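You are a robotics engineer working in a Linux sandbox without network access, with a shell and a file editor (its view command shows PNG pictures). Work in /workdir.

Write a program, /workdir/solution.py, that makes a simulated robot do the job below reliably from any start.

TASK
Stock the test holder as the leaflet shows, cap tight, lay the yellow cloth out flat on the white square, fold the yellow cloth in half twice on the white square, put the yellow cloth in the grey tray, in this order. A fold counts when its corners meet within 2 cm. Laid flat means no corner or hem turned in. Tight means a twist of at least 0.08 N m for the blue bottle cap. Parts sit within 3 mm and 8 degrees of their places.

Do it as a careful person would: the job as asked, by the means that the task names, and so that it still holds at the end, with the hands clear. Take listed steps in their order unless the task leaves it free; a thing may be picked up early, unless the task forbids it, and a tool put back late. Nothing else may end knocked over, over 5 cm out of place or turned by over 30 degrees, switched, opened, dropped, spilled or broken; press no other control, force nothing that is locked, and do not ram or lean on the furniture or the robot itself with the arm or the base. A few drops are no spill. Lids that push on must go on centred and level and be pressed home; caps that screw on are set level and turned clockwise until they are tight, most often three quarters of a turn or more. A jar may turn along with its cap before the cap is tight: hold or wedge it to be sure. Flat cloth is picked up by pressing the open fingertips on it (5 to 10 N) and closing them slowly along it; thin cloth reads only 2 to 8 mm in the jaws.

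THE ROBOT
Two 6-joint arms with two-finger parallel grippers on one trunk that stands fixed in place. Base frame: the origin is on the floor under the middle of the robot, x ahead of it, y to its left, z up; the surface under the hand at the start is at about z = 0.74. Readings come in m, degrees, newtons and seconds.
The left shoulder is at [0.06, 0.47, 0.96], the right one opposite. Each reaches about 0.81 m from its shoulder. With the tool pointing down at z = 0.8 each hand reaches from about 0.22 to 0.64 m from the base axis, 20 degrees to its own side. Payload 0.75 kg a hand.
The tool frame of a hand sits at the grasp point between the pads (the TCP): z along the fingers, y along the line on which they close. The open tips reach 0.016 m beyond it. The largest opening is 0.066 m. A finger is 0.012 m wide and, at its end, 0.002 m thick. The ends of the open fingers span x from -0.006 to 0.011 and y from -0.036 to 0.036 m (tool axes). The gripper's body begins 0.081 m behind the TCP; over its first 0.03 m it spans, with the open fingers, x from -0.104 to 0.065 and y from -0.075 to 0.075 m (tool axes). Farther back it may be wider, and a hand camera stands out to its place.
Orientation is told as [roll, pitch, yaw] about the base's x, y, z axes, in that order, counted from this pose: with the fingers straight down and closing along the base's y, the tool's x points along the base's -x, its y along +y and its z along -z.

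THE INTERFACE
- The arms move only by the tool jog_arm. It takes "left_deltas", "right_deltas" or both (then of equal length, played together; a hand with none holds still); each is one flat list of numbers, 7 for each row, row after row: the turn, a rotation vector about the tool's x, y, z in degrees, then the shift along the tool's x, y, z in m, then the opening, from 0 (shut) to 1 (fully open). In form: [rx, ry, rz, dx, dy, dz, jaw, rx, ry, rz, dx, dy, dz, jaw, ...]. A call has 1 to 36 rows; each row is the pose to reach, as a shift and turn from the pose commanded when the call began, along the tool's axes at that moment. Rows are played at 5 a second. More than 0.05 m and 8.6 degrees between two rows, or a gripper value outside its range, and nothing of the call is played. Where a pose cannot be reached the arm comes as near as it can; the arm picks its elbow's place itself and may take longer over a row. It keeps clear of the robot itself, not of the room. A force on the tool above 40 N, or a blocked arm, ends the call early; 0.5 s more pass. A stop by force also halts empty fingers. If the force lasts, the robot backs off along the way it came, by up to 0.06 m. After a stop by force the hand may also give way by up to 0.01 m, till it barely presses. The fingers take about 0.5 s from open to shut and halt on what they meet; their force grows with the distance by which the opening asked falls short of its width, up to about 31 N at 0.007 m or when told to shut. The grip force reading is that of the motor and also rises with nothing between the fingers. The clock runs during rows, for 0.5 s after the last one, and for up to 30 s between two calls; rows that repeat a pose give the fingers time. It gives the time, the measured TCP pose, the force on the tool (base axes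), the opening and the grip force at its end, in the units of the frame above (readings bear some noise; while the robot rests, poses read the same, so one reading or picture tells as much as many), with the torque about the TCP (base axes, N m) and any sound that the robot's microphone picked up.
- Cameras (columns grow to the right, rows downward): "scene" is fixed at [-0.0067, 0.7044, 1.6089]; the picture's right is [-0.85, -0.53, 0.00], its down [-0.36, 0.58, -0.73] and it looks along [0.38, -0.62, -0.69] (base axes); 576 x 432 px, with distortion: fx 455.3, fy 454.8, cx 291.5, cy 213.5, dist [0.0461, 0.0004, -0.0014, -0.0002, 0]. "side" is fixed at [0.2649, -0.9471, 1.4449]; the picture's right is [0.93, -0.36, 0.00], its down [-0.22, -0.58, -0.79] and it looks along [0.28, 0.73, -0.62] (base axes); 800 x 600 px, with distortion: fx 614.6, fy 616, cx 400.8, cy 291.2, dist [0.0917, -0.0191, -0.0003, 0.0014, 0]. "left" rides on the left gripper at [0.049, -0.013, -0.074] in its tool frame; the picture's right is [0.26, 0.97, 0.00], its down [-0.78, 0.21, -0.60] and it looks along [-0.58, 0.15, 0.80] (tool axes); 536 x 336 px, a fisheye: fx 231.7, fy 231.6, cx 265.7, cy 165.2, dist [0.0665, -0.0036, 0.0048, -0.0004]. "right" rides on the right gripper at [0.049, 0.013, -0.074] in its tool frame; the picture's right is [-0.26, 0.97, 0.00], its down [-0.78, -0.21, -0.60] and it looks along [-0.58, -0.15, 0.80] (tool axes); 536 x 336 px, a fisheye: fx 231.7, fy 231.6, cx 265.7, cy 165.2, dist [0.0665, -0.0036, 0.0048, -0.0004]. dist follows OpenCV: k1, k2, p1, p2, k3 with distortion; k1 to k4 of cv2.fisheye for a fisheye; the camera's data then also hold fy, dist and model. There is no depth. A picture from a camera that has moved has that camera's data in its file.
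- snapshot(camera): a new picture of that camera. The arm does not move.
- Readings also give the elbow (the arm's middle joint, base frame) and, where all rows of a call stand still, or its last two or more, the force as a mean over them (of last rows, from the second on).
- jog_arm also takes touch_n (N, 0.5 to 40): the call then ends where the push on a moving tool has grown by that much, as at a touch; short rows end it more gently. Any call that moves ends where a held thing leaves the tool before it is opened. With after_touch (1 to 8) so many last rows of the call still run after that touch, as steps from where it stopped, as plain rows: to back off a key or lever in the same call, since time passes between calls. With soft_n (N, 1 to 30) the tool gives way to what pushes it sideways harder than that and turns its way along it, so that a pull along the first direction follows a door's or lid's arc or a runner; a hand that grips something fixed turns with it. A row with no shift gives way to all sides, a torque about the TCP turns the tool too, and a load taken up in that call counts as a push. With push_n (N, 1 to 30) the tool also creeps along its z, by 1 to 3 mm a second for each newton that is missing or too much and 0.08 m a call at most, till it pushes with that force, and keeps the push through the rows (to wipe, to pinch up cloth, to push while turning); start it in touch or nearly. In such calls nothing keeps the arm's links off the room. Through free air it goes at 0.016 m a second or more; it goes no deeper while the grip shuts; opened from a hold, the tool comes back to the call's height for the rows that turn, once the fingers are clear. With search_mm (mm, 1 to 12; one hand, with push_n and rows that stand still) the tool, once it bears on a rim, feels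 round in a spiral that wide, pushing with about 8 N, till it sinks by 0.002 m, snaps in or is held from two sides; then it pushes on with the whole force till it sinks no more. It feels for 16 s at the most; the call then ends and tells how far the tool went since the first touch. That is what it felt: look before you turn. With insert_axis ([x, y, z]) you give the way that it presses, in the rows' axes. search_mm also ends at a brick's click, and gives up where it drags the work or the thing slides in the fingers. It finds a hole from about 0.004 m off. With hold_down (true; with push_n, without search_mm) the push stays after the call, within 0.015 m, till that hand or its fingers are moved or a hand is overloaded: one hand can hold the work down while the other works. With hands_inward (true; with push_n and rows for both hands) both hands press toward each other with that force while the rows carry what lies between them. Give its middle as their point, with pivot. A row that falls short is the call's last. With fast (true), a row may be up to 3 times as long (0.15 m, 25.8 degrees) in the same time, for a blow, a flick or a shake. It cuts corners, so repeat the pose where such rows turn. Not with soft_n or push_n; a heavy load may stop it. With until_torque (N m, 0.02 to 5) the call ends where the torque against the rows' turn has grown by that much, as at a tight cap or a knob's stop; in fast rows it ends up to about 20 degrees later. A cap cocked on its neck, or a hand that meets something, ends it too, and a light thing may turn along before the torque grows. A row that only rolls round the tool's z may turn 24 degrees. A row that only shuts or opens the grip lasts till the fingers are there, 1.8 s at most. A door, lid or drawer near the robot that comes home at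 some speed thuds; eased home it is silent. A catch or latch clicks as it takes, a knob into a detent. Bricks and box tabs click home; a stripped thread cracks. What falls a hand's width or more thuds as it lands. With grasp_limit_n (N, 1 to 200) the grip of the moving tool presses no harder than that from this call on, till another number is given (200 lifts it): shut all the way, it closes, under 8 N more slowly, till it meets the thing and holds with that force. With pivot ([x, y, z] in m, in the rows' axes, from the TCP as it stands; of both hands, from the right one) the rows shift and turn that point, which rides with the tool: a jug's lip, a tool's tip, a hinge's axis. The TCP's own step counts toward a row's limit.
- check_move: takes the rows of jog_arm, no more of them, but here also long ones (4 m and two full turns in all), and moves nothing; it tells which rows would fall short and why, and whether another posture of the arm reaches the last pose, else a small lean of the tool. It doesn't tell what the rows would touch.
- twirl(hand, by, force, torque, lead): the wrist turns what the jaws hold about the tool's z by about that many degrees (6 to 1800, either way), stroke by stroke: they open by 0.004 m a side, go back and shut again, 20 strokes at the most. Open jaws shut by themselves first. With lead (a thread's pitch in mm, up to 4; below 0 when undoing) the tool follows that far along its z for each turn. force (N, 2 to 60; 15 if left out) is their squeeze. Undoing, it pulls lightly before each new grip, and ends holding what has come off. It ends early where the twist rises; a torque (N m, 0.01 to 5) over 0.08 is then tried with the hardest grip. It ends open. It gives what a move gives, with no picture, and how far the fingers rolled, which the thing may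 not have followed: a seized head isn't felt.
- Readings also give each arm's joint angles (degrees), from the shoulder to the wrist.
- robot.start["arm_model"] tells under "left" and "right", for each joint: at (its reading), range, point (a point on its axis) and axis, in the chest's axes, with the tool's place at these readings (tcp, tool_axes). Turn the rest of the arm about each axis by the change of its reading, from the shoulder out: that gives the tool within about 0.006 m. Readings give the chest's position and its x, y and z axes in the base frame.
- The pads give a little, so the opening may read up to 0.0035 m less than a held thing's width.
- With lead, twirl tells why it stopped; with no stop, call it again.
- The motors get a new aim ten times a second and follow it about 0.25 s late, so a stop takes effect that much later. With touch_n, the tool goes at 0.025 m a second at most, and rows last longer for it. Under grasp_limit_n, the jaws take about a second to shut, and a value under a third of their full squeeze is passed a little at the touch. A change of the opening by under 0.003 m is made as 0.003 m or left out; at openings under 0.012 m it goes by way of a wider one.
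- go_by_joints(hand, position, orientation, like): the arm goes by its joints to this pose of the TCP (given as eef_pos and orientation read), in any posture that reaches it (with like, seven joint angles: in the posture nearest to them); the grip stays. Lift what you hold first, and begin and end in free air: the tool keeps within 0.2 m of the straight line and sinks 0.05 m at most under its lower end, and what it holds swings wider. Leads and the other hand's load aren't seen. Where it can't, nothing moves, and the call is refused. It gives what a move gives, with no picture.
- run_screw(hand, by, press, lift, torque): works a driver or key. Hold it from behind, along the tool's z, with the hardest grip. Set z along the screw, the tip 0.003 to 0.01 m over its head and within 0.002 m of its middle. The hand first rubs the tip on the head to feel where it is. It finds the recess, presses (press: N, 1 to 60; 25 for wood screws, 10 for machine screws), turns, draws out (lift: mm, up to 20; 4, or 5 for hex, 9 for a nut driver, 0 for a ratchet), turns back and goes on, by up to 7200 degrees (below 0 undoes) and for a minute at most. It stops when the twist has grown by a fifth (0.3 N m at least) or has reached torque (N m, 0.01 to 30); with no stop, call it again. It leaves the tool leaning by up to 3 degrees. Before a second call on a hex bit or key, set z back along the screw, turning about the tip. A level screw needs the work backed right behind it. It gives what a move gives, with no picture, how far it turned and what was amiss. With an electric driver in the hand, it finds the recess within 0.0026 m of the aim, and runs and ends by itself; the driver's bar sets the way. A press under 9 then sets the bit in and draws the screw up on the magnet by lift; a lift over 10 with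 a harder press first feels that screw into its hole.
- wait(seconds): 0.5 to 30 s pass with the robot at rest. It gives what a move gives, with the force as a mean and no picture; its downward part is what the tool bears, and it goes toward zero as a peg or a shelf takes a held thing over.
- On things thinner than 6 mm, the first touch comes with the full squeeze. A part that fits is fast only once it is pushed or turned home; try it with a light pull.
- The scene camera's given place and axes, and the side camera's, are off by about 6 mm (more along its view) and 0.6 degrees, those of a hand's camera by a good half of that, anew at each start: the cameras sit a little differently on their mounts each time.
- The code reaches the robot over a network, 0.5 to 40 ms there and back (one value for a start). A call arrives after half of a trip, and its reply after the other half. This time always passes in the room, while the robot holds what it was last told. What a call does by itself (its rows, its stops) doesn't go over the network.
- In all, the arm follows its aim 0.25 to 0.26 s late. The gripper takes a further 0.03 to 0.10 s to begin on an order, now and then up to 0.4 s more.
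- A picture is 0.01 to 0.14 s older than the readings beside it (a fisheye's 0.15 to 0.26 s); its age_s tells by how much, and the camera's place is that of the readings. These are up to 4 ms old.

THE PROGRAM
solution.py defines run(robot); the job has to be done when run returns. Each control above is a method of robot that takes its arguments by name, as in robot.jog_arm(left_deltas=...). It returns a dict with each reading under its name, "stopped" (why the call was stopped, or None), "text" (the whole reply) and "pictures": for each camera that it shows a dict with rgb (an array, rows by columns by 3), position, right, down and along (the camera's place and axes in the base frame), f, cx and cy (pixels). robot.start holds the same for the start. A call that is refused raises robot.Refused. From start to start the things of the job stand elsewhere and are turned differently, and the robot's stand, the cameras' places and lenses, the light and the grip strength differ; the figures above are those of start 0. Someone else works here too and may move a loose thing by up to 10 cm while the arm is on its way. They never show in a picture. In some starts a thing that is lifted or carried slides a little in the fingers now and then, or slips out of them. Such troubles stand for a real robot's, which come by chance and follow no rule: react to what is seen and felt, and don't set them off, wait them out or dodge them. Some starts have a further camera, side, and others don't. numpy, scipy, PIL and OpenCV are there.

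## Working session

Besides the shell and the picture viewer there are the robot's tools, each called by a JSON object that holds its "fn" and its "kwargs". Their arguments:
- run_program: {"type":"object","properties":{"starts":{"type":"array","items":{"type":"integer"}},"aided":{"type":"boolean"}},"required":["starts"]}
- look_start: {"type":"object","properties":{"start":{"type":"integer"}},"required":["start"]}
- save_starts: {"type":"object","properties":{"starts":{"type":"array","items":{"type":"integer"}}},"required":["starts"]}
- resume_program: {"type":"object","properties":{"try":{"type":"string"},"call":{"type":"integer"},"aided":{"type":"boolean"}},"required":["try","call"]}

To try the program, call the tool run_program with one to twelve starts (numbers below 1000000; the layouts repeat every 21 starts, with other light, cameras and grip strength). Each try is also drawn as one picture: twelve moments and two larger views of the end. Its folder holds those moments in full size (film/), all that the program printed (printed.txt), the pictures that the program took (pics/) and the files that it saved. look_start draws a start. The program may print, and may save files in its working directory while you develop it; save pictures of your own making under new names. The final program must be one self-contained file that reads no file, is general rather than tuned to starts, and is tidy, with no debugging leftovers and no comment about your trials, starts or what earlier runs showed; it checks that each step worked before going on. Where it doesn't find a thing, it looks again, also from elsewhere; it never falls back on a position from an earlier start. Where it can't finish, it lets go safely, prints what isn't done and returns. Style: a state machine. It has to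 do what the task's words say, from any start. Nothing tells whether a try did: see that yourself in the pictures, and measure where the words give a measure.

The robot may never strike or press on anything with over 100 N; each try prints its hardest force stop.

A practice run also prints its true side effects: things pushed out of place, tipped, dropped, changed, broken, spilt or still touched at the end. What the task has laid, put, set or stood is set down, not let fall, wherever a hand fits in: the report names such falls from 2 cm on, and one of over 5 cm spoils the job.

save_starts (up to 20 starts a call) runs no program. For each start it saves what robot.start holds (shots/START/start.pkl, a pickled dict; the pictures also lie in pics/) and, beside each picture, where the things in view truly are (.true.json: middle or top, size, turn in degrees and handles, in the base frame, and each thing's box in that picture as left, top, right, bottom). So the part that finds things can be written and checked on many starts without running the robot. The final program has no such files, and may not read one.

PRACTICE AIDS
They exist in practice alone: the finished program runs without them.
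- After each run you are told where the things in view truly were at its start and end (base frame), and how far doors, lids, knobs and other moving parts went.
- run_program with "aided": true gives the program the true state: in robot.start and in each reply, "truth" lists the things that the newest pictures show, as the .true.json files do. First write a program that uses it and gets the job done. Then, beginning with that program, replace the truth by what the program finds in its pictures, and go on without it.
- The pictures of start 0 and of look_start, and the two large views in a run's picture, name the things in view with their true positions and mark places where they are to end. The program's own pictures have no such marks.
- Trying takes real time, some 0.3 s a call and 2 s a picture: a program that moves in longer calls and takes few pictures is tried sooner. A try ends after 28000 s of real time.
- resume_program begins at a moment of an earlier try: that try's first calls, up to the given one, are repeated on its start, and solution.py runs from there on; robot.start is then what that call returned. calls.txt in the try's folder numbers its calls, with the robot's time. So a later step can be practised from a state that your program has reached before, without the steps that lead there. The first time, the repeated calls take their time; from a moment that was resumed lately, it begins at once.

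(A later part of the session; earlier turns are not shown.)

{"fn": "run_program", "kwargs": {"starts": [0,1,2,4,5,7,9,12,14,16,17,19], "aided": true}}

```text
start 0: the program ran to its end; ended at 611 s after 483 calls; force stops 0; side effects: none; picture: runs/020_start0/film.png
truly, at the start (base frame, m): cleaner bottle middle [0.593, -0.317, 0.776], turned -40.0 degrees; black loupe middle [0.453, -0.145, 0.755], turned -119.0 degrees; orange brush middle [0.541, -0.136, 0.745], turned 144.0 degrees; green test cell middle [0.695, -0.495, 0.765], turned -111.0 degrees; green test cell middle [0.622, -0.463, 0.765], turned 171.0 degrees; green test cell middle [0.623, -0.372, 0.765], turned 175.0 degrees; blue bottle cap middle [0.637, -0.125, 0.747], turned -19.0 degrees; yellow cloth middle [0.479, -0.274, 0.762], its own corners [[0.45, -0.193, 0.741], [0.409, -0.285, 0.741], [0.429, -0.374, 0.742], [0.56, -0.272, 0.741]], 30% lying open; white square top [0.485, 0.04, 0.74], turned -90.0 degrees; grey tray top [0.405, -0.491, 0.743], turned -81.0 degrees; folded blue t-shirt middle [0.504, 0.686, 0.769], turned -89.0 degrees; grey tray middle [0.405, -0.491, 0.751], turned -81.0 degrees; blue t-shirt middle [0.555, 0.367, 0.757], its own corners (two of the hem, then the upper outer ends) [[0.4, 0.189, 0.767], [0.652, 0.311, 0.796], [0.694, 0.36, 0.799], [0.354, 0.491, 0.744]], the middle of its top edge [0.637, 0.487, 0.757], 30% lying open; silver power switch middle [0.355, -0.636, 0.757], turned -90.0 degrees; green safe speaker middle [0.397, -0.636, 0.756], turned -90.0 degrees; silver power switch middle [0.355, -0.672, 0.757], turned -90.0 degrees
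truly, at the end (base frame, m): cleaner bottle middle [0.581, -0.444, 0.782], turned 171.0 degrees; black loupe middle [0.453, -0.145, 0.755], turned -119.0 degrees; orange brush middle [0.541, -0.136, 0.745], turned 144.0 degrees; green test cell middle [0.695, -0.495, 0.765], turned -111.0 degrees; green test cell middle [0.622, -0.463, 0.765], turned 171.0 degrees; green test cell middle [0.623, -0.372, 0.765], turned 175.0 degrees; blue bottle cap middle [0.581, -0.444, 0.815], turned 31.0 degrees; yellow cloth middle [0.479, -0.274, 0.762], its own corners [[0.45, -0.193, 0.741], [0.409, -0.285, 0.741], [0.429, -0.374, 0.742], [0.56, -0.272, 0.741]], 30% lying open; white square top [0.485, 0.04, 0.74], turned -90.0 degrees; grey tray top [0.405, -0.491, 0.743], turned -81.0 degrees; grey tray middle [0.405, -0.491, 0.751], turned -81.0 degrees; silver power switch middle [0.355, -0.636, 0.757], turned -90.0 degrees; green safe speaker middle [0.397, -0.636, 0.756], turned -90.0 degrees; silver power switch middle [0.355, -0.672, 0.757], turned -90.0 degrees; green safe speaker middle [0.397, -0.672, 0.756], turned -90.0 degrees; silver power switch middle [0.355, -0.708, 0.757], turned -90.0 degrees

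start 1: the program ran to its end; ended at 571 s after 425 calls; force stops 0; side effects: none; picture: runs/020_start1/film.png
truly, at the start (base frame, m): cleaner bottle middle [0.586, -0.096, 0.776], turned -33.0 degrees; black loupe middle [0.498, -0.082, 0.755], turned -76.0 degrees; orange brush middle [0.658, 0.141, 0.745], turned 175.0 degrees; green test cell middle [0.593, -0.278, 0.765], turned -64.0 degrees; green test cell middle [0.562, 0.115, 0.765], turned 105.0 degrees; green test cell middle [0.649, -0.166, 0.765], turned -7.0 degrees; blue bottle cap middle [0.578, -0.015, 0.747], turned 134.0 degrees; yellow cloth middle [0.405, 0.03, 0.759], its own corners [[0.364, 0.095, 0.741], [0.334, 0.008, 0.752], [0.403, -0.068, 0.741], [0.49, 0.042, 0.741]], 28% lying open; white square top [0.435, 0.29, 0.74], turned -90.0 degrees; grey tray top [0.363, -0.223, 0.743], turned -88.0 degrees; bare safe cover middle [0.355, -0.765, 0.749], turned -90.0 degrees; bare safe cover middle [0.355, -0.61, 0.749], turned -90.0 degrees; silver power switch middle [0.305, -0.494, 0.757], turned -90.0 degrees; green safe speaker middle [0.347, -0.494, 0.756], turned -90.0 degrees; silver power switch middle [0.305, -0.458, 0.757], turned -90.0 degrees; bare safe cover middle [0.535, -0.765, 0.749], turned -90.0 degrees
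truly, at the end (base frame, m): cleaner bottle middle [0.531, -0.193, 0.782], turned 99.0 degrees; black loupe middle [0.538, -0.241, 0.761], turned 134.0 degrees; orange brush middle [0.658, 0.141, 0.745], turned 175.0 degrees; green test cell middle [0.593, -0.278, 0.765], turned -64.0 degrees; green test cell middle [0.562, 0.115, 0.765], turned 105.0 degrees; green test cell middle [0.649, -0.166, 0.765], turned -7.0 degrees; blue bottle cap middle [0.531, -0.193, 0.815], turned -165.0 degrees; yellow cloth middle [0.405, 0.03, 0.759], its own corners [[0.364, 0.095, 0.741], [0.334, 0.008, 0.752], [0.403, -0.068, 0.741], [0.49, 0.042, 0.741]], 28% lying open; white square top [0.435, 0.29, 0.74], turned -90.0 degrees; grey tray top [0.363, -0.223, 0.743], turned -88.0 degrees; green safe speaker middle [0.347, -0.494, 0.756], turned -90.0 degrees; silver power switch middle [0.305, -0.494, 0.757], turned -90.0 degrees; green safe speaker middle [0.347, -0.458, 0.756], turned -90.0 degrees; silver power switch middle [0.305, -0.458, 0.757], turned -90.0 degrees; green safe speaker middle [0.347, -0.422, 0.756], turned -90.0 degrees; silver power switch middle [0.305, -0.422, 0.757], turned -90.0 degrees

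start 2: the program ran to its end; ended at 610 s after 488 calls; force stops 1, the hardest at 48 N; side effects: none; picture: runs/020_start2/film.png
truly, at the start (base frame, m): cleaner bottle middle [0.612, -0.317, 0.776], turned 20.0 degrees; black loupe middle [0.719, -0.291, 0.755], turned 46.0 degrees; orange brush middle [0.652, -0.107, 0.745], turned 159.0 degrees; green test cell middle [0.715, -0.377, 0.765], turned -28.0 degrees; green test cell middle [0.64, -0.222, 0.765], turned -161.0 degrees; green test cell middle [0.668, -0.452, 0.765], turned 160.0 degrees; blue bottle cap middle [0.504, -0.081, 0.747], turned -51.0 degrees; yellow cloth middle [0.432, -0.211, 0.761], its own corners [[0.395, -0.139, 0.741], [0.36, -0.226, 0.741], [0.415, -0.286, 0.742], [0.481, -0.215, 0.747]], 27% lying open; white square top [0.485, 0.09, 0.74], turned -90.0 degrees; grey tray top [0.409, -0.452, 0.743], turned -85.0 degrees; grey tray middle [0.409, -0.452, 0.751], turned -85.0 degrees; silver power switch middle [0.355, -0.586, 0.757], turned -90.0 degrees; green safe speaker middle [0.397, -0.586, 0.756], turned -90.0 degrees; silver power switch middle [0.355, -0.622, 0.757], turned -90.0 degrees; green safe speaker middle [0.397, -0.622, 0.756], turned -90.0 degrees
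truly, at the end (base frame, m): cleaner bottle middle [0.581, -0.393, 0.782], turned -59.0 degrees; black loupe middle [0.719, -0.291, 0.755], turned 46.0 degrees; orange brush middle [0.652, -0.107, 0.745], turned 159.0 degrees; green test cell middle [0.715, -0.377, 0.765], turned -28.0 degrees; green test cell middle [0.64, -0.222, 0.765], turned -161.0 degrees; green test cell middle [0.668, -0.452, 0.765], turned 160.0 degrees; blue bottle cap middle [0.581, -0.393, 0.815], turned 19.0 degrees; yellow cloth middle [0.432, -0.211, 0.761], its own corners [[0.395, -0.139, 0.741], [0.36, -0.226, 0.741], [0.415, -0.286, 0.742], [0.481, -0.215, 0.747]], 27% lying open; white square top [0.485, 0.09, 0.74], turned -90.0 degrees; grey tray top [0.409, -0.452, 0.743], turned -85.0 degrees; silver power switch middle [0.355, -0.586, 0.757], turned -90.0 degrees; green safe speaker middle [0.397, -0.586, 0.756], turned -90.0 degrees; silver power switch middle [0.355, -0.622, 0.757], turned -90.0 degrees; green safe speaker middle [0.397, -0.622, 0.756], turned -90.0 degrees; grey tray middle [0.409, -0.452, 0.751], turned -85.0 degrees; silver power switch middle [0.355, -0.658, 0.757], turned -90.0 degrees

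start 4: the program ran to its end; ended at 585 s after 429 calls; force stops 0; side effects: none; picture: runs/020_start4/film.png
truly, at the start (base frame, m): cleaner bottle middle [0.569, -0.221, 0.776], turned -24.0 degrees; black loupe middle [0.658, 0.072, 0.755], turned -139.0 degrees; orange brush middle [0.59, -0.083, 0.745], turned 173.0 degrees; green test cell middle [0.593, -0.411, 0.765], turned 3.0 degrees; green test cell middle [0.554, -0.154, 0.765], turned 102.0 degrees; green test cell middle [0.635, -0.148, 0.765], turned -33.0 degrees; blue bottle cap middle [0.527, 0.001, 0.747], turned -139.0 degrees; yellow cloth middle [0.359, -0.083, 0.759], its own corners [[0.318, -0.013, 0.741], [0.306, -0.11, 0.741], [0.356, -0.18, 0.741], [0.435, -0.053, 0.741]], 28% lying open; white square top [0.435, 0.19, 0.74], turned -90.0 degrees; grey tray top [0.351, -0.321, 0.743], turned -92.0 degrees; grey tray middle [0.351, -0.321, 0.751], turned -92.0 degrees; green safe speaker middle [0.347, -0.486, 0.756], turned -90.0 degrees; silver power switch middle [0.305, -0.486, 0.757], turned -90.0 degrees; green safe speaker middle [0.347, -0.522, 0.756], turned -90.0 degrees; silver power switch middle [0.305, -0.522, 0.757], turned -90.0 degrees; green safe speaker middle [0.347, -0.558, 0.756], turned -90.0 degrees
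truly, at the end (base frame, m): cleaner bottle middle [0.531, -0.293, 0.782], turned 73.0 degrees; black loupe middle [0.535, -0.338, 0.766], turned -149.0 degrees; orange brush middle [0.59, -0.083, 0.745], turned 173.0 degrees; green test cell middle [0.593, -0.411, 0.765], turned 3.0 degrees; green test cell middle [0.554, -0.154, 0.765], turned 102.0 degrees; green test cell middle [0.635, -0.148, 0.765], turned -33.0 degrees; blue bottle cap middle [0.531, -0.293, 0.815], turned 72.0 degrees; yellow cloth middle [0.359, -0.083, 0.759], its own corners [[0.318, -0.013, 0.741], [0.306, -0.11, 0.741], [0.356, -0.18, 0.741], [0.435, -0.053, 0.741]], 28% lying open; white square top [0.435, 0.19, 0.74], turned -90.0 degrees; grey tray top [0.351, -0.321, 0.743], turned -92.0 degrees; green safe speaker middle [0.347, -0.522, 0.756], turned -90.0 degrees; green safe speaker middle [0.347, -0.486, 0.756], turned -90.0 degrees; green safe speaker middle [0.347, -0.558, 0.756], turned -90.0 degrees; silver power switch middle [0.305, -0.522, 0.757], turned -90.0 degrees; silver power switch middle [0.305, -0.486, 0.757], turned -90.0 degrees; silver power switch middle [0.305, -0.558, 0.757], turned -90.0 degrees

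start 5: the program ran to its end; ended at 383 s after 277 calls; force stops 0; side effects: none; picture: runs/020_start5/film.png
truly, at the start (base frame, m): cleaner bottle middle [0.637, -0.376, 0.776], turned -72.0 degrees; black loupe middle [0.616, -0.499, 0.755], turned 135.0 degrees; orange brush middle [0.564, -0.127, 0.745], turned -179.0 degrees; green test cell middle [0.54, -0.357, 0.765], turned 7.0 degrees; green test cell middle [0.657, -0.323, 0.765], turned 22.0 degrees; green test cell middle [0.514, -0.209, 0.765], turned 102.0 degrees; blue bottle cap middle [0.66, -0.197, 0.747], turned -155.0 degrees; yellow cloth middle [0.39, -0.141, 0.76], its own corners [[0.358, -0.048, 0.741], [0.304, -0.153, 0.748], [0.351, -0.224, 0.741], [0.462, -0.125, 0.741]], 32% lying open; white square top [0.435, 0.09, 0.74], turned -90.0 degrees; grey tray top [0.355, -0.458, 0.743], turned -93.0 degrees; grey tray middle [0.355, -0.458, 0.751], turned -93.0 degrees; green safe speaker middle [0.347, -0.586, 0.756], turned -90.0 degrees; silver power switch middle [0.305, -0.586, 0.757], turned -90.0 degrees
truly, at the end (base frame, m): cleaner bottle middle [0.532, -0.393, 0.782], turned 164.0 degrees; black loupe middle [0.537, -0.441, 0.761], turned 105.0 degrees; orange brush middle [0.501, -0.441, 0.794], turned -78.0 degrees; green test cell middle [0.452, -0.466, 0.747], turned 177.0 degrees; green test cell middle [0.541, -0.491, 0.771], turned -130.0 degrees; green test cell middle [0.544, -0.529, 0.752], turned 177.0 degrees; blue bottle cap middle [0.532, -0.393, 0.815], turned -173.0 degrees; yellow cloth middle [0.39, -0.141, 0.76], its own corners [[0.358, -0.048, 0.741], [0.304, -0.153, 0.748], [0.351, -0.224, 0.741], [0.462, -0.125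, 0.741]], 32% lying open; white square top [0.435, 0.09, 0.74], turned -90.0 degrees; grey tray top [0.355, -0.458, 0.743], turned -93.0 degrees; green safe speaker middle [0.347, -0.586, 0.756], turned -90.0 degrees; silver power switch middle [0.305, -0.586, 0.757], turned -90.0 degrees; grey tray middle [0.355, -0.458, 0.751], turned -93.0 degrees; green safe speaker middle [0.347, -0.622, 0.756], turned -90.0 degrees; silver power switch middle [0.305, -0.622, 0.757], turned -90.0 degrees; green safe speaker middle [0.347, -0.658, 0.756], turned -90.0 degrees

start 7: the program ran to its end; ended at 705 s after 541 calls; force stops 0; side effects: none; picture: runs/020_start7/film.png
truly, at the start (base frame, m): cleaner bottle middle [0.535, 0.045, 0.776], turned -6.0 degrees; black loupe middle [0.648, -0.158, 0.755], turned 10.0 degrees; orange brush middle [0.615, 0.121, 0.745], turned 168.0 degrees; green test cell middle [0.562, -0.135, 0.765], turned 77.0 degrees; green test cell middle [0.616, -0.233, 0.765], turned 146.0 degrees; green test cell middle [0.492, -0.155, 0.765], turned -34.0 degrees; blue bottle cap middle [0.708, 0.201, 0.747], turned 61.0 degrees; yellow cloth middle [0.37, 0.026, 0.755], its own corners [[0.317, 0.101, 0.741], [0.299, 0.004, 0.741], [0.351, -0.064, 0.741], [0.458, 0.054, 0.741]], 32% lying open; white square top [0.435, 0.29, 0.74], turned -90.0 degrees; grey tray top [0.369, -0.245, 0.743], turned -90.0 degrees; bare safe cover middle [0.355, -0.765, 0.749], turned -90.0 degrees; bare safe cover middle [0.355, -0.61, 0.749], turned -90.0 degrees; silver power switch middle [0.305, -0.494, 0.757], turned -90.0 degrees; green safe speaker middle [0.347, -0.494, 0.756], turned -90.0 degrees; bare safe cover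 middle [0.535, -0.765, 0.749], turned -90.0 degrees; silver power switch middle [0.305, -0.458, 0.757], turned -90.0 degrees
truly, at the end (base frame, m): cleaner bottle middle [0.531, -0.193, 0.782], turned 172.0 degrees; black loupe middle [0.538, -0.241, 0.761], turned 87.0 degrees; orange brush middle [0.615, 0.121, 0.745], turned 168.0 degrees; green test cell middle [0.562, -0.135, 0.765], turned 77.0 degrees; green test cell middle [0.616, -0.233, 0.765], turned 146.0 degrees; green test cell middle [0.492, -0.155, 0.765], turned -34.0 degrees; blue bottle cap middle [0.531, -0.193, 0.815], turned 80.0 degrees; yellow cloth middle [0.37, 0.026, 0.755], its own corners [[0.317, 0.101, 0.741], [0.299, 0.004, 0.741], [0.351, -0.064, 0.741], [0.458, 0.054, 0.741]], 32% lying open; white square top [0.435, 0.29, 0.74], turned -90.0 degrees; grey tray top [0.369, -0.245, 0.743], turned -90.0 degrees; green safe speaker middle [0.347, -0.494, 0.756], turned -90.0 degrees; silver power switch middle [0.305, -0.494, 0.757], turned -90.0 degrees; green safe speaker middle [0.347, -0.458, 0.756], turned -90.0 degrees; silver power switch middle [0.305, -0.458, 0.757], turned -90.0 degrees; green safe speaker middle [0.347, -0.422, 0.756], turned -90.0 degrees; silver power switch middle [0.305, -0.422, 0.757], turned -90.0 degrees

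start 9: the program ran to its end; ended at 469 s after 349 calls; force stops 0; side effects: none; picture: runs/020_start9/film.png
truly, at the start (base frame, m): cleaner bottle middle [0.559, -0.221, 0.776], turned 163.0 degrees; black loupe middle [0.621, 0.003, 0.755], turned -69.0 degrees; orange brush middle [0.639, -0.094, 0.745], turned 164.0 degrees; green test cell middle [0.58, -0.318, 0.765], turned 53.0 degrees; green test cell middle [0.538, -0.13, 0.765], turned 150.0 degrees; green test cell middle [0.666, -0.165, 0.765], turned -96.0 degrees; blue bottle cap middle [0.671, -0.452, 0.747], turned -171.0 degrees; yellow cloth middle [0.414, -0.223, 0.757], its own corners [[0.374, -0.148, 0.741], [0.335, -0.24, 0.748], [0.38, -0.318, 0.746], [0.501, -0.217, 0.741]], 31% lying open; white square top [0.435, 0.09, 0.74], turned -90.0 degrees; grey tray top [0.357, -0.426, 0.743], turned -83.0 degrees; folded blue t-shirt middle [0.454, 0.736, 0.769], turned -89.0 degrees; folded blue t-shirt middle [0.459, 0.742, 0.75], turned -91.0 degrees; grey tray middle [0.357, -0.426, 0.751], turned -83.0 degrees; blue t-shirt middle [0.505, 0.417, 0.757], its own corners (two of the hem, then the upper outer ends) [[0.35, 0.239, 0.767], [0.602, 0.361, 0.796], [0.644, 0.41, 0.799], [0.304, 0.541, 0.744]], the middle of its top edge [0.587, 0.537, 0.757], 30% lying open; silver power switch middle [0.305, -0.586, 0.757], turned -90.0 degrees; green safe speaker middle [0.347, -0.586, 0.756], turned -90.0 degrees
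truly, at the end (base frame, m): cleaner bottle middle [0.531, -0.393, 0.782], turned -36.0 degrees; black loupe middle [0.537, -0.441, 0.761], turned -114.0 degrees; orange brush middle [0.501, -0.441, 0.794], turned 103.0 degrees; green test cell middle [0.509, -0.475, 0.771], turned -33.0 degrees; green test cell middle [0.508, -0.509, 0.771], turned -30.0 degrees; green test cell middle [0.541, -0.49, 0.771], turned 113.0 degrees; blue bottle cap middle [0.531, -0.393, 0.815], turned -153.0 degrees; yellow cloth middle [0.414, -0.223, 0.757], its own corners [[0.374, -0.148, 0.741], [0.335, -0.24, 0.748], [0.38, -0.318, 0.746], [0.501, -0.217, 0.741]], 31% lying open; white square top [0.435, 0.09, 0.74], turned -90.0 degrees; grey tray top [0.357, -0.426, 0.743], turned -83.0 degrees; green safe speaker middle [0.347, -0.586, 0.756], turned -90.0 degrees; silver power switch middle [0.305, -0.586, 0.757], turned -90.0 degrees; green safe speaker middle [0.347, -0.622, 0.756], turned -90.0 degrees; silver power switch middle [0.305, -0.622, 0.757], turned -90.0 degrees; grey tray middle [0.357, -0.426, 0.751], turned -83.0 degrees; green safe speaker middle [0.347, -0.658, 0.756], turned -90.0 degrees

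start 12: the program ran to its end; ended at 604 s after 461 calls; force stops 1, the hardest at 49 N; side effects: none; picture: runs/020_start12/film.png
truly, at the start (base frame, m): cleaner bottle middle [0.423, 0.107, 0.776], turned 155.0 degrees; black loupe middle [0.574, -0.07, 0.755], turned -97.0 degrees; orange brush middle [0.618, 0.092, 0.745], turned -144.0 degrees; green test cell middle [0.657, -0.089, 0.765], turned 81.0 degrees; green test cell middle [0.53, -0.062, 0.765], turned -113.0 degrees; green test cell middle [0.575, 0.009, 0.765], turned 152.0 degrees; blue bottle cap middle [0.548, 0.053, 0.747], turned -167.0 degrees; yellow cloth middle [0.326, -0.004, 0.759], its own corners [[0.277, 0.09, 0.741], [0.265, -0.003, 0.741], [0.275, -0.083, 0.741], [0.416, -0.004, 0.74]], 28% lying open; white square top [0.435, 0.29, 0.74], turned -90.0 degrees; grey tray top [0.344, -0.216, 0.743], turned -89.0 degrees; grey tray middle [0.344, -0.216, 0.751], turned -89.0 degrees; silver power switch middle [0.305, -0.386, 0.757], turned -90.0 degrees; green safe speaker middle [0.347, -0.386, 0.756], turned -90.0 degrees; silver power switch middle [0.305, -0.422, 0.757], turned -90.0 degrees; green safe speaker middle [0.347, -0.422, 0.756], turned -90.0 degrees; white parts board middle [0.325, -0.44, 0.747], turned -90.0 degrees
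truly, at the end (base frame, m): cleaner bottle middle [0.532, -0.193, 0.782], turned 81.0 degrees; black loupe middle [0.574, -0.07, 0.755], turned -97.0 degrees; orange brush middle [0.618, 0.092, 0.745], turned -144.0 degrees; green test cell middle [0.657, -0.089, 0.765], turned 81.0 degrees; green test cell middle [0.53, -0.062, 0.765], turned -113.0 degrees; green test cell middle [0.575, 0.009, 0.765], turned 152.0 degrees; blue bottle cap middle [0.532, -0.193, 0.815], turned -151.0 degrees; yellow cloth middle [0.326, -0.004, 0.759], its own corners [[0.277, 0.09, 0.741], [0.265, -0.003, 0.741], [0.275, -0.083, 0.741], [0.416, -0.004, 0.74]], 28% lying open; white square top [0.435, 0.29, 0.74], turned -90.0 degrees; grey tray top [0.344, -0.216, 0.743], turned -89.0 degrees; green safe speaker middle [0.347, -0.494, 0.756], turned -90.0 degrees; silver power switch middle [0.305, -0.494, 0.757], turned -90.0 degrees; green safe speaker middle [0.347, -0.458, 0.756], turned -90.0 degrees; silver power switch middle [0.305, -0.458, 0.757], turned -90.0 degrees; green safe speaker middle [0.347, -0.422, 0.756], turned -90.0 degrees; silver power switch middle [0.305, -0.422, 0.757], turned -90.0 degrees

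start 14: the program ran to its end; ended at 507 s after 371 calls; force stops 0; side effects: none; picture: runs/020_start14/film.png
truly, at the start (base frame, m): cleaner bottle middle [0.62, -0.134, 0.776], turned 95.0 degrees; black loupe middle [0.568, -0.022, 0.755], turned -55.0 degrees; orange brush middle [0.63, 0.132, 0.745], turned 143.0 degrees; green test cell middle [0.585, 0.063, 0.765], turned -113.0 degrees; green test cell middle [0.573, -0.08, 0.765], turned -6.0 degrees; green test cell middle [0.618, -0.248, 0.765], turned 86.0 degrees; blue bottle cap middle [0.422, 0.119, 0.747], turned 139.0 degrees; yellow cloth middle [0.371, -0.02, 0.758], its own corners [[0.343, 0.065, 0.741], [0.296, -0.027, 0.741], [0.349, -0.087, 0.741], [0.435, -0.058, 0.741]], 28% lying open; white square top [0.435, 0.29, 0.74], turned -90.0 degrees; grey tray top [0.366, -0.241, 0.743], turned -96.0 degrees; grey tray middle [0.366, -0.241, 0.751], turned -96.0 degrees; silver power switch middle [0.305, -0.386, 0.757], turned -90.0 degrees; green safe speaker middle [0.347, -0.386, 0.756], turned -90.0 degrees; silver power switch middle [0.305, -0.422, 0.757], turned -90.0 degrees; green safe speaker middle [0.347, -0.422, 0.756], turned -90.0 degrees; white parts board middle [0.325, -0.44, 0.747], turned -90.0 degrees
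truly, at the end (base frame, m): cleaner bottle middle [0.531, -0.193, 0.782], turned 125.0 degrees; black loupe middle [0.568, -0.022, 0.755], turned -55.0 degrees; orange brush middle [0.63, 0.132, 0.745], turned 143.0 degrees; green test cell middle [0.585, 0.063, 0.765], turned -113.0 degrees; green test cell middle [0.573, -0.08, 0.765], turned -6.0 degrees; green test cell middle [0.618, -0.248, 0.765], turned 86.0 degrees; blue bottle cap middle [0.35, -0.407, 0.765], turned 14.0 degrees; yellow cloth middle [0.371, -0.02, 0.758], its own corners [[0.343, 0.065, 0.741], [0.296, -0.027, 0.741], [0.349, -0.087, 0.741], [0.435, -0.058, 0.741]], 28% lying open; white square top [0.435, 0.29, 0.74], turned -90.0 degrees; grey tray top [0.366, -0.241, 0.743], turned -96.0 degrees; green safe speaker middle [0.347, -0.494, 0.756], turned -90.0 degrees; silver power switch middle [0.305, -0.494, 0.757], turned -90.0 degrees; green safe speaker middle [0.347, -0.458, 0.756], turned -90.0 degrees; silver power switch middle [0.305, -0.458, 0.757], turned -90.0 degrees; green safe speaker middle [0.348, -0.423, 0.756], turned -90.0 degrees; silver power switch middle [0.305, -0.422, 0.757], turned -90.0 degrees

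start 16: the program ran to its end; ended at 259 s after 186 calls; force stops 0; side effects: wj loupe is still touched; wj loupe does not stay where it was left; picture: runs/020_start16/film.png
truly, at the start (base frame, m): cleaner bottle middle [0.605, 0.042, 0.776], turned -97.0 degrees; black loupe middle [0.566, -0.04, 0.755], turned -123.0 degrees; orange brush middle [0.526, -0.176, 0.745], turned -163.0 degrees; green test cell middle [0.636, -0.341, 0.765], turned 168.0 degrees; green test cell middle [0.668, -0.265, 0.765], turned 13.0 degrees; green test cell middle [0.605, -0.249, 0.765], turned -104.0 degrees; blue bottle cap middle [0.612, -0.21, 0.747], turned -96.0 degrees; yellow cloth middle [0.423, -0.118, 0.757], its own corners [[0.381, -0.038, 0.741], [0.351, -0.106, 0.741], [0.357, -0.192, 0.742], [0.519, -0.118, 0.741]], 34% lying open; white square top [0.435, 0.14, 0.74], turned -90.0 degrees; grey tray top [0.366, -0.378, 0.743], turned -86.0 degrees; folded blue t-shirt middle [0.454, 0.786, 0.769], turned -89.0 degrees; folded blue t-shirt middle [0.459, 0.792, 0.75], turned -91.0 degrees; blue t-shirt middle [0.505, 0.467, 0.757], its own corners (two of the hem, then the upper outer ends) [[0.35, 0.289, 0.767], [0.602, 0.411, 0.796], [0.644, 0.46, 0.799], [0.304, 0.591, 0.744]], the middle of its top edge [0.587, 0.587, 0.757], 30% lying open; grey tray middle [0.366, -0.378, 0.751], turned -86.0 degrees; silver power switch middle [0.305, -0.536, 0.757], turned -90.0 degrees; green safe speaker middle [0.347, -0.536, 0.756], turned -90.0 degrees
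truly, at the end (base frame, m): cleaner bottle middle [0.531, -0.343, 0.782], turned -156.0 degrees; black loupe middle [0.539, -0.393, 0.788], turned -43.0 degrees; orange brush middle [0.526, -0.176, 0.745], turned -163.0 degrees; green test cell middle [0.636, -0.341, 0.765], turned 168.0 degrees; green test cell middle [0.668, -0.265, 0.765], turned 13.0 degrees; green test cell middle [0.605, -0.249, 0.765], turned -104.0 degrees; blue bottle cap middle [0.531, -0.343, 0.815], turned 148.0 degrees; yellow cloth middle [0.423, -0.118, 0.757], its own corners [[0.381, -0.038, 0.741], [0.351, -0.106, 0.741], [0.357, -0.192, 0.742], [0.519, -0.118, 0.741]], 34% lying open; white square top [0.435, 0.14, 0.74], turned -90.0 degrees; grey tray top [0.366, -0.378, 0.743], turned -86.0 degrees; grey tray middle [0.366, -0.378, 0.751], turned -86.0 degrees; green safe speaker middle [0.347, -0.536, 0.756], turned -90.0 degrees; green safe speaker middle [0.347, -0.572, 0.756], turned -90.0 degrees; silver power switch middle [0.305, -0.536, 0.757], turned -90.0 degrees; leaflet middle [0.81, -0.263, 0.873], turned -91.0 degrees; blue t-shirt middle [0.505, 0.467, 0.757], its own corners (two of the hem, then the upper outer ends) [[0.35, 0.289, 0.767], [0.602, 0.411, 0.796], [0.644, 0.46, 0.799], [0.304, 0.591, 0.744]], the middle of its top edge [0.587, 0.587, 0.757], 30% lying open

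start 17: the program ran to its end; ended at 330 s after 241 calls; force stops 0; side effects: none; picture: runs/020_start17/film.png
truly, at the start (base frame, m): cleaner bottle middle [0.572, -0.107, 0.776], turned 79.0 degrees; black loupe middle [0.518, -0.3, 0.755], turned -3.0 degrees; orange brush middle [0.579, -0.196, 0.745], turned -164.0 degrees; green test cell middle [0.571, -0.294, 0.765], turned 42.0 degrees; green test cell middle [0.657, -0.187, 0.765], turned -159.0 degrees; green test cell middle [0.662, -0.395, 0.765], turned -113.0 degrees; blue bottle cap middle [0.62, -0.387, 0.747], turned -159.0 degrees; yellow cloth middle [0.33, -0.18, 0.76], its own corners [[0.309, -0.111, 0.741], [0.261, -0.184, 0.741], [0.305, -0.255, 0.741], [0.412, -0.165, 0.74]], 26% lying open; white square top [0.435, 0.09, 0.74], turned -90.0 degrees; grey tray top [0.341, -0.456, 0.743], turned -91.0 degrees; grey tray middle [0.341, -0.456, 0.751], turned -91.0 degrees; green safe speaker middle [0.347, -0.586, 0.756], turned -90.0 degrees; silver power switch middle [0.305, -0.586, 0.757], turned -90.0 degrees; green safe speaker middle [0.347, -0.622, 0.756], turned -90.0 degrees; silver power switch middle [0.305, -0.622, 0.757], turned -90.0 degrees; green safe speaker middle [0.347, -0.658, 0.756], turned -90.0 degrees
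truly, at the end (base frame, m): cleaner bottle middle [0.532, -0.393, 0.782], turned -4.0 degrees; black loupe middle [0.537, -0.441, 0.761], turned -63.0 degrees; orange brush middle [0.501, -0.441, 0.794], turned -75.0 degrees; green test cell middle [0.604, -0.43, 0.747], turned 53.0 degrees; green test cell middle [0.509, -0.509, 0.771], turned -3.0 degrees; green test cell middle [0.509, -0.475, 0.771], turned 86.0 degrees; blue bottle cap middle [0.532, -0.393, 0.815], turned -153.0 degrees; yellow cloth middle [0.33, -0.18, 0.76], its own corners [[0.309, -0.111, 0.741], [0.261, -0.184, 0.741], [0.305, -0.255, 0.741], [0.412, -0.165, 0.74]], 26% lying open; white square top [0.435, 0.09, 0.74], turned -90.0 degrees; grey tray top [0.341, -0.456, 0.743], turned -91.0 degrees; green safe speaker middle [0.347, -0.586, 0.756], turned -90.0 degrees; silver power switch middle [0.305, -0.586, 0.757], turned -90.0 degrees; grey tray middle [0.341, -0.456, 0.751], turned -91.0 degrees; green safe speaker middle [0.347, -0.622, 0.756], turned -90.0 degrees; silver power switch middle [0.305, -0.622, 0.757], turned -90.0 degrees; green safe speaker middle [0.347, -0.658, 0.756], turned -90.0 degrees

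start 19: the program ran to its end; ended at 416 s after 289 calls; force stops 0; side effects: none; picture: runs/020_start19/film.png
truly, at the start (base frame, m): cleaner bottle middle [0.555, -0.217, 0.776], turned 129.0 degrees; black loupe middle [0.589, -0.154, 0.755], turned -96.0 degrees; orange brush middle [0.56, -0.006, 0.745], turned -159.0 degrees; green test cell middle [0.534, -0.093, 0.765], turned -2.0 degrees; green test cell middle [0.51, -0.023, 0.765], turned -43.0 degrees; green test cell middle [0.579, -0.096, 0.765], turned 149.0 degrees; blue bottle cap middle [0.634, -0.262, 0.747], turned -121.0 degrees; yellow cloth middle [0.373, -0.097, 0.755], its own corners [[0.326, -0.011, 0.741], [0.293, -0.106, 0.741], [0.338, -0.193, 0.742], [0.49, -0.081, 0.741]], 37% lying open; white square top [0.435, 0.19, 0.74], turned -90.0 degrees; grey tray top [0.38, -0.338, 0.743], turned -96.0 degrees; grey tray middle [0.38, -0.338, 0.751], turned -96.0 degrees; green safe speaker middle [0.347, -0.486, 0.756], turned -90.0 degrees; silver power switch middle [0.305, -0.486, 0.757], turned -90.0 degrees; green safe speaker middle [0.347, -0.522, 0.756], turned -90.0 degrees; silver power switch middle [0.305, -0.522, 0.757], turned -90.0 degrees; white parts board middle [0.325, -0.54, 0.747], turned -90.0 degrees
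truly, at the end (base frame, m): cleaner bottle middle [0.531, -0.293, 0.782], turned -129.0 degrees; black loupe middle [0.538, -0.341, 0.761], turned 54.0 degrees; orange brush middle [0.501, -0.341, 0.794], turned 114.0 degrees; green test cell middle [0.509, -0.376, 0.771], turned 17.0 degrees; green test cell middle [0.509, -0.41, 0.771], turned 45.0 degrees; green test cell middle [0.541, -0.391, 0.771], turned 179.0 degrees; blue bottle cap middle [0.531, -0.293, 0.815], turned 43.0 degrees; yellow cloth middle [0.373, -0.097, 0.755], its own corners [[0.326, -0.011, 0.741], [0.293, -0.106, 0.741], [0.338, -0.193, 0.742], [0.49, -0.081, 0.741]], 37% lying open; white square top [0.435, 0.19, 0.74], turned -90.0 degrees; grey tray top [0.38, -0.338, 0.743], turned -96.0 degrees; green safe speaker middle [0.347, -0.522, 0.756], turned -90.0 degrees; green safe speaker middle [0.347, -0.558, 0.756], turned -90.0 degrees; silver power switch middle [0.305, -0.522, 0.757], turned -90.0 degrees; green safe speaker middle [0.347, -0.486, 0.756], turned -90.0 degrees; silver power switch middle [0.305, -0.558, 0.757], turned -90.0 degrees; silver power switch middle [0.305, -0.486, 0.757], turned -90.0 degrees
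```

```bash
cd /workdir; for s in 0 1 2 4; do echo "== $s"; cat runs/020_start$s/out.txt | cut -c1-230 | awk '!s[$0]++' | head -34 | grep -v "^\[('"; done
```

```text
== 0
start 0 bench 0.7452 [('cell', [0.619, -0.367, 0.769]), ('cell', [0.692, -0.491, 0.769]), ('bottle', [0.589, -0.312, 0.781]), ('cap', [0.632, -0.12, 0.752]), ('loupe', [0.448, -0.141, 0.759]), ('brush', [0.536, -0.132, 0.75]), ('c
57.6 59 bottle right [ 0.589 -0.312  0.781] [0. 0. 1.] direct lean [0, 0] cpu 0.2
     hold bottle 0.75 0.75 [-0.372  0.509  0.22 ] 0.30663446491668195
     enter [-0.856  0.164 -7.135] [-6.8  0.1  1.8]
     home [ 0.301 -0.453  1.335] [ 0.  -0.1  6.1]
   check [0.822 0.259 1.782] 0.71 [0.84] ([0.581, -0.444, 0.782], 0, -50.0, [0.746, 0.818])
104.8 79 cap right [ 0.632 -0.12   0.752] [0. 0. 1.] [ 0.41  -0.08   0.753] lean [30, 30] cpu 2.2
     hold cap 0.41 0.41 [-0.839  0.575 -0.602] 1.8431634776642585
126.5 94 cap right [ 0.41  -0.08   0.753] [0. 0. 1.] direct lean [0, 0] cpu 0.2
     hold cap 0.55 0.55 [-0.606  0.297  1.533] 1.4689088545151507
     enter [ 0.13  -0.039 -4.024] [0.1 0.  3.3]
     twist 0.06979965870137211 [0.04 0.08 0.07 0.07 0.1  0.16 0.14 0.18] [ 0.552  1.825 -4.393] 0.0235
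     twist 0.06979965870137211 [ 0.37  0.21  0.15  0.1   0.25  0.39  0.13 -0.07] [  9.161 -12.312  -1.182] 0.0
FAILED Moved('the fingers have lost the cap') 156 [None, None]
FAILED Failed('no hand can get at the cap') 237 [None, None]
FAILED Failed('no hand can get at the cap') 318 [None, None]
FAILED Failed('no hand can get at the cap') 399 [None, None]
DONE 1 611.1
== 1
start 1 bench 0.7389 [('cell', [0.564, 0.109, 0.762]), ('bottle', [0.585, -0.103, 0.775]), ('cell', [0.59, -0.284, 0.763]), ('cell', [0.648, -0.174, 0.763]), ('cap', [0.578, -0.021, 0.746]), ('loupe', [0.497, -0.088, 0.753]), ('br
57.6 59 bottle right [ 0.585 -0.103  0.775] [0. 0. 1.] direct lean [15, 15] cpu 0.5
     hold bottle 0.75 0.75 [-0.117  1.211 -1.026] 1.9229458842396914
     enter [-0.364 -0.102 -5.671] [-0.1  0.2  1.8]
     home [0.392 0.799 1.702] [ 0.7 -0.7  6.4]
   check [-0.787  1.171  1.847] 0.79 [0.95] ([0.531, -0.193, 0.782], 0, -44.0, [0.746, 0.818])
106.7 82 cap right [ 0.578 -0.021  0.746] [0. 0. 1.] [ 0.32  -0.05   0.746] lean [30, 30] cpu 10.0
     hold cap 0.61 0.61 [-1.164  0.532  0.691] 1.1095590461572975
145.0 99 cap right [ 0.32  -0.05   0.746] [0. 0. 1.] direct lean [0, 0] cpu 0.2
     hold cap 0.59 0.59 [-0.908  0.473  0.17 ] 0.44142097979872036
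     enter [ 0.899  0.802 -4.475] [ 1.9 -0.3  2.2]
     twist 0.09496268665394814 [0.12 0.15 0.11 0.07 0.14 0.28 0.24 0.18] [ 0.048 -0.281 -6.214] 0.023
     twist 0.09496268665394814 [0.31 0.34 0.23 0.37 0.28 0.16 0.37 0.24] [-0.931  0.468 -4.306] 0.0231
   tight True
   check [ 0.615  0.449 -1.038] 0.78 [0.97] ([0.531, -0.193, 0.815], 0, -165.0, [0.807, 0.822])
217.4 164 loupe right [ 0.497 -0.088  0.753] [0. 0. 1.] direct lean [0, 0] cpu 0.2
     hold loupe 0.5 0.5 [-1.881  0.212 -0.922] 3.479665709128073
     enter [-0.038 -1.442 -6.583] [-2.6 -0.7  2.8]
     home [ 0.476 -0.996  0.76 ] [3.2 2.4 6.7]
   check [ 0.68  -1.177 -0.371] 0.35 [0.88] ([0.538, -0.241, 0.761], 0, 134.0, [0.746, 0.776])
FAILED Failed('no hand can get at the brush') 187 [None, None]
FAILED Failed('no hand can get at the brush') 247 [None, None]
FAILED Failed('no hand can get at the brush') 306 [None, None]
FAILED Failed('no hand can get at the brush') 365 [None, None]
DONE 3 571.2
== 2
start 2 bench 0.7406 [('cell', [0.684, -0.443, 0.765]), ('bottle', [0.626, -0.308, 0.777]), ('cell', [0.73, -0.367, 0.765]), ('cell', [0.653, -0.213, 0.765]), ('loupe', [0.734, -0.28, 0.756]), ('brush', [0.664, -0.098, 0.746]), ('
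59.0 59 bottle right [ 0.626 -0.308  0.777] [0. 0. 1.] direct lean [15, 15] cpu 0.3
     hold bottle 0.75 0.75 [0.027 0.325 0.741] 0.7025802008009684
     enter [-0.443  0.133 -5.423] [1.8 0.  2.2]
     home [ 0.417 -0.482  1.912] [0.3 0.6 5.6]
   check [-0.588  0.353  1.125] 0.77 [0.92] ([0.581, -0.393, 0.782], 0, 20.0, [0.746, 0.818])
102.8 79 cap right [ 0.515 -0.074  0.748] [0. 0. 1.] [ 0.56  -0.29   0.748] lean [15, 15] cpu 2.2
     hold cap 0.65 0.65 [-0.591  0.384  1.599] 0.5177419757192683
127.7 95 cap right [ 0.56  -0.29   0.748] [0. 0. 1.] direct lean [0, 0] cpu 0.2
     hold cap 0.62 0.62 [-0.554  0.495  1.402] 0.16690748663046473
     enter [-0.301 -0.608 -4.712] [-5.  -1.6  2.5]
     twist 0.10996994036637212 [0.05 0.07 0.1  0.09 0.08 0.13 0.14 0.28] [ 0.409  2.669 -2.498] 0.0237
     twist 0.10996994036637212 [ 0.34  0.27  0.23  0.37  0.14 -0.01  0.08  0.06] [-8.666  1.748 -2.01 ] 0.0
FAILED Moved('the fingers have lost the cap') 156 [None, None]
231.1 236 cap left [0.401 0.255 0.753] [0.074 0.997 0.   ] [ 0.41  -0.08   0.753] lean [36, 35] cpu 14.8
FAILED Moved('the cap is not where it was') 244 [None, None]
FAILED Failed('no hand can get at the cap') 323 [None, None]
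FAILED Failed('no hand can get at the cap') 404 [None, None]
DONE 1 610.3
== 4
start 4 bench 0.7369 [('bottle', [0.566, -0.225, 0.773]), ('cell', [0.589, -0.414, 0.76]), ('cell', [0.551, -0.158, 0.761]), ('cell', [0.632, -0.152, 0.76]), ('cap', [0.525, -0.003, 0.744]), ('loupe', [0.656, 0.068, 0.752]), ('bru
58.4 59 bottle right [ 0.566 -0.225  0.773] [0. 0. 1.] direct lean [0, 0] cpu 0.3
     hold bottle 0.8 0.8 [-0.285  0.76   0.756] 0.5392871462372099
     enter [-0.21   0.575 -6.923] [ 0.3 -0.6  2.1]
     home [0.509 1.202 2.308] [-0.8  0.   9.4]
   check [0.402 0.569 1.535] 0.73 [0.85] ([0.531, -0.293, 0.782], 0, -35.0, [0.746, 0.818])
102.5 82 cap right [ 0.525 -0.003  0.744] [0. 0. 1.] [0.32  0.04  0.744] lean [30, 30] cpu 1.7
     hold cap 0.63 0.63 [-0.339  0.526 -0.071] 2.450627261106028
126.1 98 cap right [0.32  0.04  0.744] [0. 0. 1.] direct lean [0, 0] cpu 0.2
     hold cap 0.73 0.73 [-0.647  0.182 -0.494] 0.293794772256249
     enter [-0.508 -0.117 -4.648] [ 0.5 -0.4  1.5]
     twist 0.12008050950064078 [0.06 0.1  0.08 0.1  0.11 0.2  0.19 0.31] [-0.678  0.569 -5.372] 0.0238
     twist 0.12008050950064078 [0.25 0.18 0.34 0.2  0.19 0.32 0.27 0.37] [-0.626 -0.227 -6.308] 0.0226
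   tight True
   check [ 0.565 -0.23  -0.318] 0.81 [0.97] ([0.531, -0.293, 0.815], 0, 72.0, [0.807, 0.822])
29.4 163 loupe left [0.656 0.068 0.752] [0. 0. 1.] [0.32  0.04  0.752] lean [45, 45] cpu 1.5
     hold loupe 0.45 0.45 [-1.544  0.115  0.608] 1.1506719356441613
207.8 180 loupe right [0.32  0.04  0.752] [0. 0. 1.] direct lean [0, 0] cpu 0.2
FAILED Moved('the loupe has slipped out of the fingers') 191 [None, 'stopped in row 25 (right hand): the held thing left the tool; the commanded pose is now the measured one']
FAILED Failed('no hand can get at the loupe') 251 [None, None]
FAILED Moved('no loupe') 310 [None, None]
FAILED Failed('no hand can get at the loupe') 369 [None, None]
DONE 2 585.2
```

```bash
cd /workdir && for s in 5 7 9 12 14 16 17 19; do echo "== $s"; cat runs/020_start$s/out.txt | cut -c1-170 | python3 -c "
import sys,re
for l in sys.stdin:
    l=l.rstrip()
    if l.startswith('[(') or l.startswith('start'): continue
    if 'enter' in l or 'home' in l or l.startswith('   check'):
        v=[float(x) for x in re.findall(r'-?\d+\.\d*',l)]
        if 'enter' in l and v[2]<-3: continue
        if 'home' in l and abs(v[2])<3: continue
        if 'check' in l and v[3]>0.3 and max(map(abs,v[:3]))<2.5: continue
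    if 'hold' in l:
        v=[float(x) for x in re.findall(r'-?\d+\.\d*',l)]
        if v[0]==v[1] and v[0]>0.4 and v[5]<4: continue
    if 'direct' in l: l=' '.join(l.split()[1:4])+' direct'
    print(re.sub(r'(\.\d\d\d)\d+',r'\1',l))
" | awk '!s[substr($0,1,45)]++'; done
```

```text
== 5
59 bottle right direct
107.2 81 cap right [ 0.662 -0.199  0.747] [0. 0. 1.] [ 0.56  -0.29   0.748] lean [30, 30] cpu 2.3
95 cap right direct
     twist 0.050 [0.05 0.05 0.05 0.1  0.1  0.19 0.32 0.11] [-0.933  1.415 -6.587] 0.023
     twist 0.050 [0.21 0.2  0.14 0.41 0.31 0.25 0.3  0.34] [-0.971  1.896 -7.511] 0.023
   tight True
156 loupe right direct
     hold loupe 0.36 0.36 [-0.998  0.522 -0.906] 2.902
179 brush right direct
     enter [ 3.465  1.952 -0.858] [-7.1 -1.6  9.5]
     searched [  3.625  -0.977 -30.084] [-0.38 -0.34  9.51]
202 cell right direct
     hold cell 0.29 0.4 [-15.154   0.113  -3.354] 24.708
     enter [ 0.553 -1.378 -1.037] [-7.2 -0.8 11.3]
     searched [-3.56  10.502 -3.016] [ 0.88 -2.31  9.7 ]
226 cell right direct
251 cell right direct
     hold cell 0.24 0.35 [-17.098  -0.036   1.513] 25.090
     home [  5.799 -10.387   7.556] [-1.6 -2.6 12.4]
DONE 7 383.3
== 7
59 bottle right direct
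     home [-1.255  2.592  5.314] [-7.5 -5.1 10.6]
29.2 81 cap left [0.706 0.201 0.75 ] [0. 0. 1.] [0.56 0.01 0.75] lean [45, 45] cpu 8.1
131.9 98 cap right [0.56 0.01 0.75] [0. 0. 1.] [ 0.47 -0.08  0.75] lean [45, 45] cpu 4.2
114 cap right direct
     twist 0.105 [0.08 0.07 0.08 0.06 0.16 0.26 0.27 0.36] [-0.071  0.117 -6.397] 0.023
     twist 0.105 [ 0.2   0.38  0.34  0.19  0.13  0.18 -0.06 -0.08] [-13.345   6.393  -9.593] 0.0
     twist 0.105 [ 0.29  0.23  0.16  0.19  0.2   0.09 -0.11  0.12] [-14.162  -0.734  -8.238] 0.0
   tight False
193 loupe right direct
     hold loupe 0.24 0.34 [ 2.72   0.943 -4.774] 1.396
     home [ 1.709 -0.032  5.996] [-13.   -3.5  11.2]
FAILED Failed('no hand can get at the brush') 215 [None, None]
DONE 3 705.0
== 9
58 bottle right direct
104.6 78 cap right [ 0.674 -0.451  0.745] [0. 0. 1.] [ 0.32  -0.05   0.746] lean [15, 15] cpu 1.4
92 cap right direct
     enter [ 0.936  0.62  -2.657] [1.  1.  2.2]
     twist 0.104 [0.11 0.06 0.1  0.01 0.03 0.16 0.17 0.28] [-0.265  0.348 -4.812] 0.022
     twist 0.104 [0.19 0.16 0.4  0.24 0.16 0.5  0.45 0.41] [-1.22   0.622 -7.293] 0.022
   tight True
27.7 155 loupe left [0.623 0.003 0.753] [0. 0. 1.] [ 0.35  -0.08   0.753] lean [55, 55] cpu 3.5
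172 loupe right direct
FAILED Moved('the loupe is not where it was') 176 [None, None]
235 loupe right direct
     home [0.414 0.304 3.593] [-0.1 -0.2  8.4]
258 brush right direct
279 cell right direct
     hold cell 0.29 0.32 [-3.659 -0.336  9.967] 9.515
301 cell right direct
324 cell right direct
     hold cell 0.4 0.4 [-0.506  0.572  0.677] 0.558
DONE 7 469.3
== 12
60 bottle right direct
30.3 83 cap left [0.546 0.053 0.747] [0. 0. 1.] [ 0.47  -0.08   0.748] lean [30, 30] cpu 4.8
     hold cap 0.34 0.51 [-1.92   1.399  4.449] 0.324
102 cap right direct
     twist 0.109 [0.06 0.1  0.11 0.09 0.12 0.29 0.25 0.17] [-0.689 -0.555 -7.377] 0.023
     twist 0.109 [0.18 0.34 0.36 0.22 0.07 0.26 0.01 0.1 ] [-15.192   0.039  -6.196] 0.0
FAILED Moved('the fingers have lost the cap') 165 [None, None]
282.4 227 cap left [0.647 0.51  0.754] [0.112 0.994 0.   ] [0.35  0.1   0.753] lean [0, 0] cpu 2.2
FAILED Moved('the fingers did not find the cap') 235 [None, None]
386.7 311 cap left [0.646 0.508 0.752] [-0.317  0.948  0.   ] [ 0.47  -0.08   0.748] lean [45, 45] cpu 1.3
477.5 380 cap left [0.607 0.476 0.752] [0.669 0.743 0.   ] [0.47  0.01  0.753] lean [20, 20] cpu 1.0
FAILED Moved('the cap is not where it was') 384 [None, None]
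DONE 1 604.5
== 14
60 bottle right direct
30.8 81 cap left [0.429 0.116 0.747] [0. 0. 1.] [0.38  0.1   0.747] lean [0, 0] cpu 4.8
117.5 98 cap right [0.38  0.1   0.747] [0. 0. 1.] [ 0.35  -0.41   0.747] lean [30, 30] cpu 4.1
     hold cap 0.31 0.34 [-3.222 -0.096  1.845] 0.684
115 cap right direct
FAILED Moved('something is in the way of the cap') 120 [None, "stopped in row 2 (right hand): the force on the tool changed by as much as was asked; the commanded pose no
FAILED Failed('no hand can get at the cap') 180 [None, None]
293.3 239 cap left [0.657 0.501 0.755] [-0.115  0.993  0.   ] [0.38  0.1   0.752] lean [10, 0] cpu 0.9
FAILED Moved('the fingers did not find the cap') 250 [None, None]
388.7 308 cap left [0.604 0.471 0.752] [0.877 0.481 0.   ] [0.38  0.1   0.752] lean [0, 0] cpu 0.8
FAILED Moved('the cap is not where it was') 312 [None, None]
DONE 1 506.9
== 16
29.4 59 bottle left [0.612 0.036 0.778] [0. 0. 1.] [ 0.32  -0.02   0.777] lean [45, 45] cpu 6.3
75 bottle right direct
148.8 97 cap right [ 0.616 -0.216  0.75 ] [0. 0. 1.] [0.35  0.01  0.749] lean [15, 15] cpu 1.3
110 cap right direct
     enter [2.231 0.859 0.522] [ 2.6 -0.4 10.2]
     searched [ 2.222  0.7   -4.884] [ 0.77 -0.25  8.82]
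     twist 0.109 [0.06 0.05 0.06 0.14 0.1  0.2  0.1  0.2 ] [-0.803  0.346 -5.109] 0.023
     twist 0.109 [0.44 0.28 0.28 0.38 0.26 0.27 0.24 0.22] [-0.749  0.528 -4.45 ] 0.023
   tight True
174 loupe right direct
     hold loupe 0.36 0.39 [-8.414  0.054  6.054] 10.692
FAILED Failed('the right hand has no straight way to [ 0.549 -0.402  0.803]') 186 [None, None]
== 17
58 bottle right direct
80 cap right direct
     twist 0.105 [0.05 0.08 0.07 0.07 0.1  0.25 0.34 0.44] [ 0.253  0.123 -4.965] 0.023
   tight True
130 loupe right direct
     hold loupe 0.49 0.54 [-1.781  0.293 -3.291] 4.600
     home [ 0.519 -0.13   4.774] [-4.6 -0.1 12.6]
149 brush right direct
     hold brush 0.4 0.52 [-2.133  0.68  -4.111] 1.195
     enter [2.649 1.13  2.236] [-7.9 -2.3 13. ]
     searched [  2.185   1.192 -23.08 ] [-4.7   0.03  6.54]
     home [3.12  0.45  4.239] [-12.3  -2.2  15.7]
174 cell right direct
198 cell right direct
     hold cell 0.3 0.36 [-13.744   0.209  -4.132] 23.397
     enter [3.799 0.859 0.156] [ 1.3 -1.6  9.7]
     searched [ 0.592 -0.091 -9.573] [ 1.31 -0.78  9.49]
220 cell right direct
DONE 7 330.4
== 19
59 bottle right direct
103.0 77 cap right [ 0.639 -0.257  0.75 ] [0. 0. 1.] [ 0.47  -0.2    0.751] lean [15, 15] cpu 2.0
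92 cap right direct
     twist 0.099 [0.07 0.1  0.11 0.08 0.1  0.22 0.2  0.29] [-1.775  1.848 -5.664] 0.023
     twist 0.099 [0.25 0.34 0.35 0.2  0.36 0.28 0.21 0.35] [ 0.458  1.24  -5.838] 0.023
   tight True
155 loupe right direct
     hold loupe 0.32 0.33 [ 1.317  0.236 -3.899] 2.586
     home [ 1.225 -0.395  4.963] [-4.4 -1.2 11.2]
29.7 180 brush left [ 0.562 -0.001  0.749] [ 0.36  -0.933  0.   ] [0.32  0.07  0.748] lean [45, 45] cpu 9.6
196 brush right direct
     hold brush 0.39 0.39 [ 0.095 -0.287  0.395] 0.943
218 cell right direct
241 cell right direct
265 cell right direct
DONE 7 415.9
```

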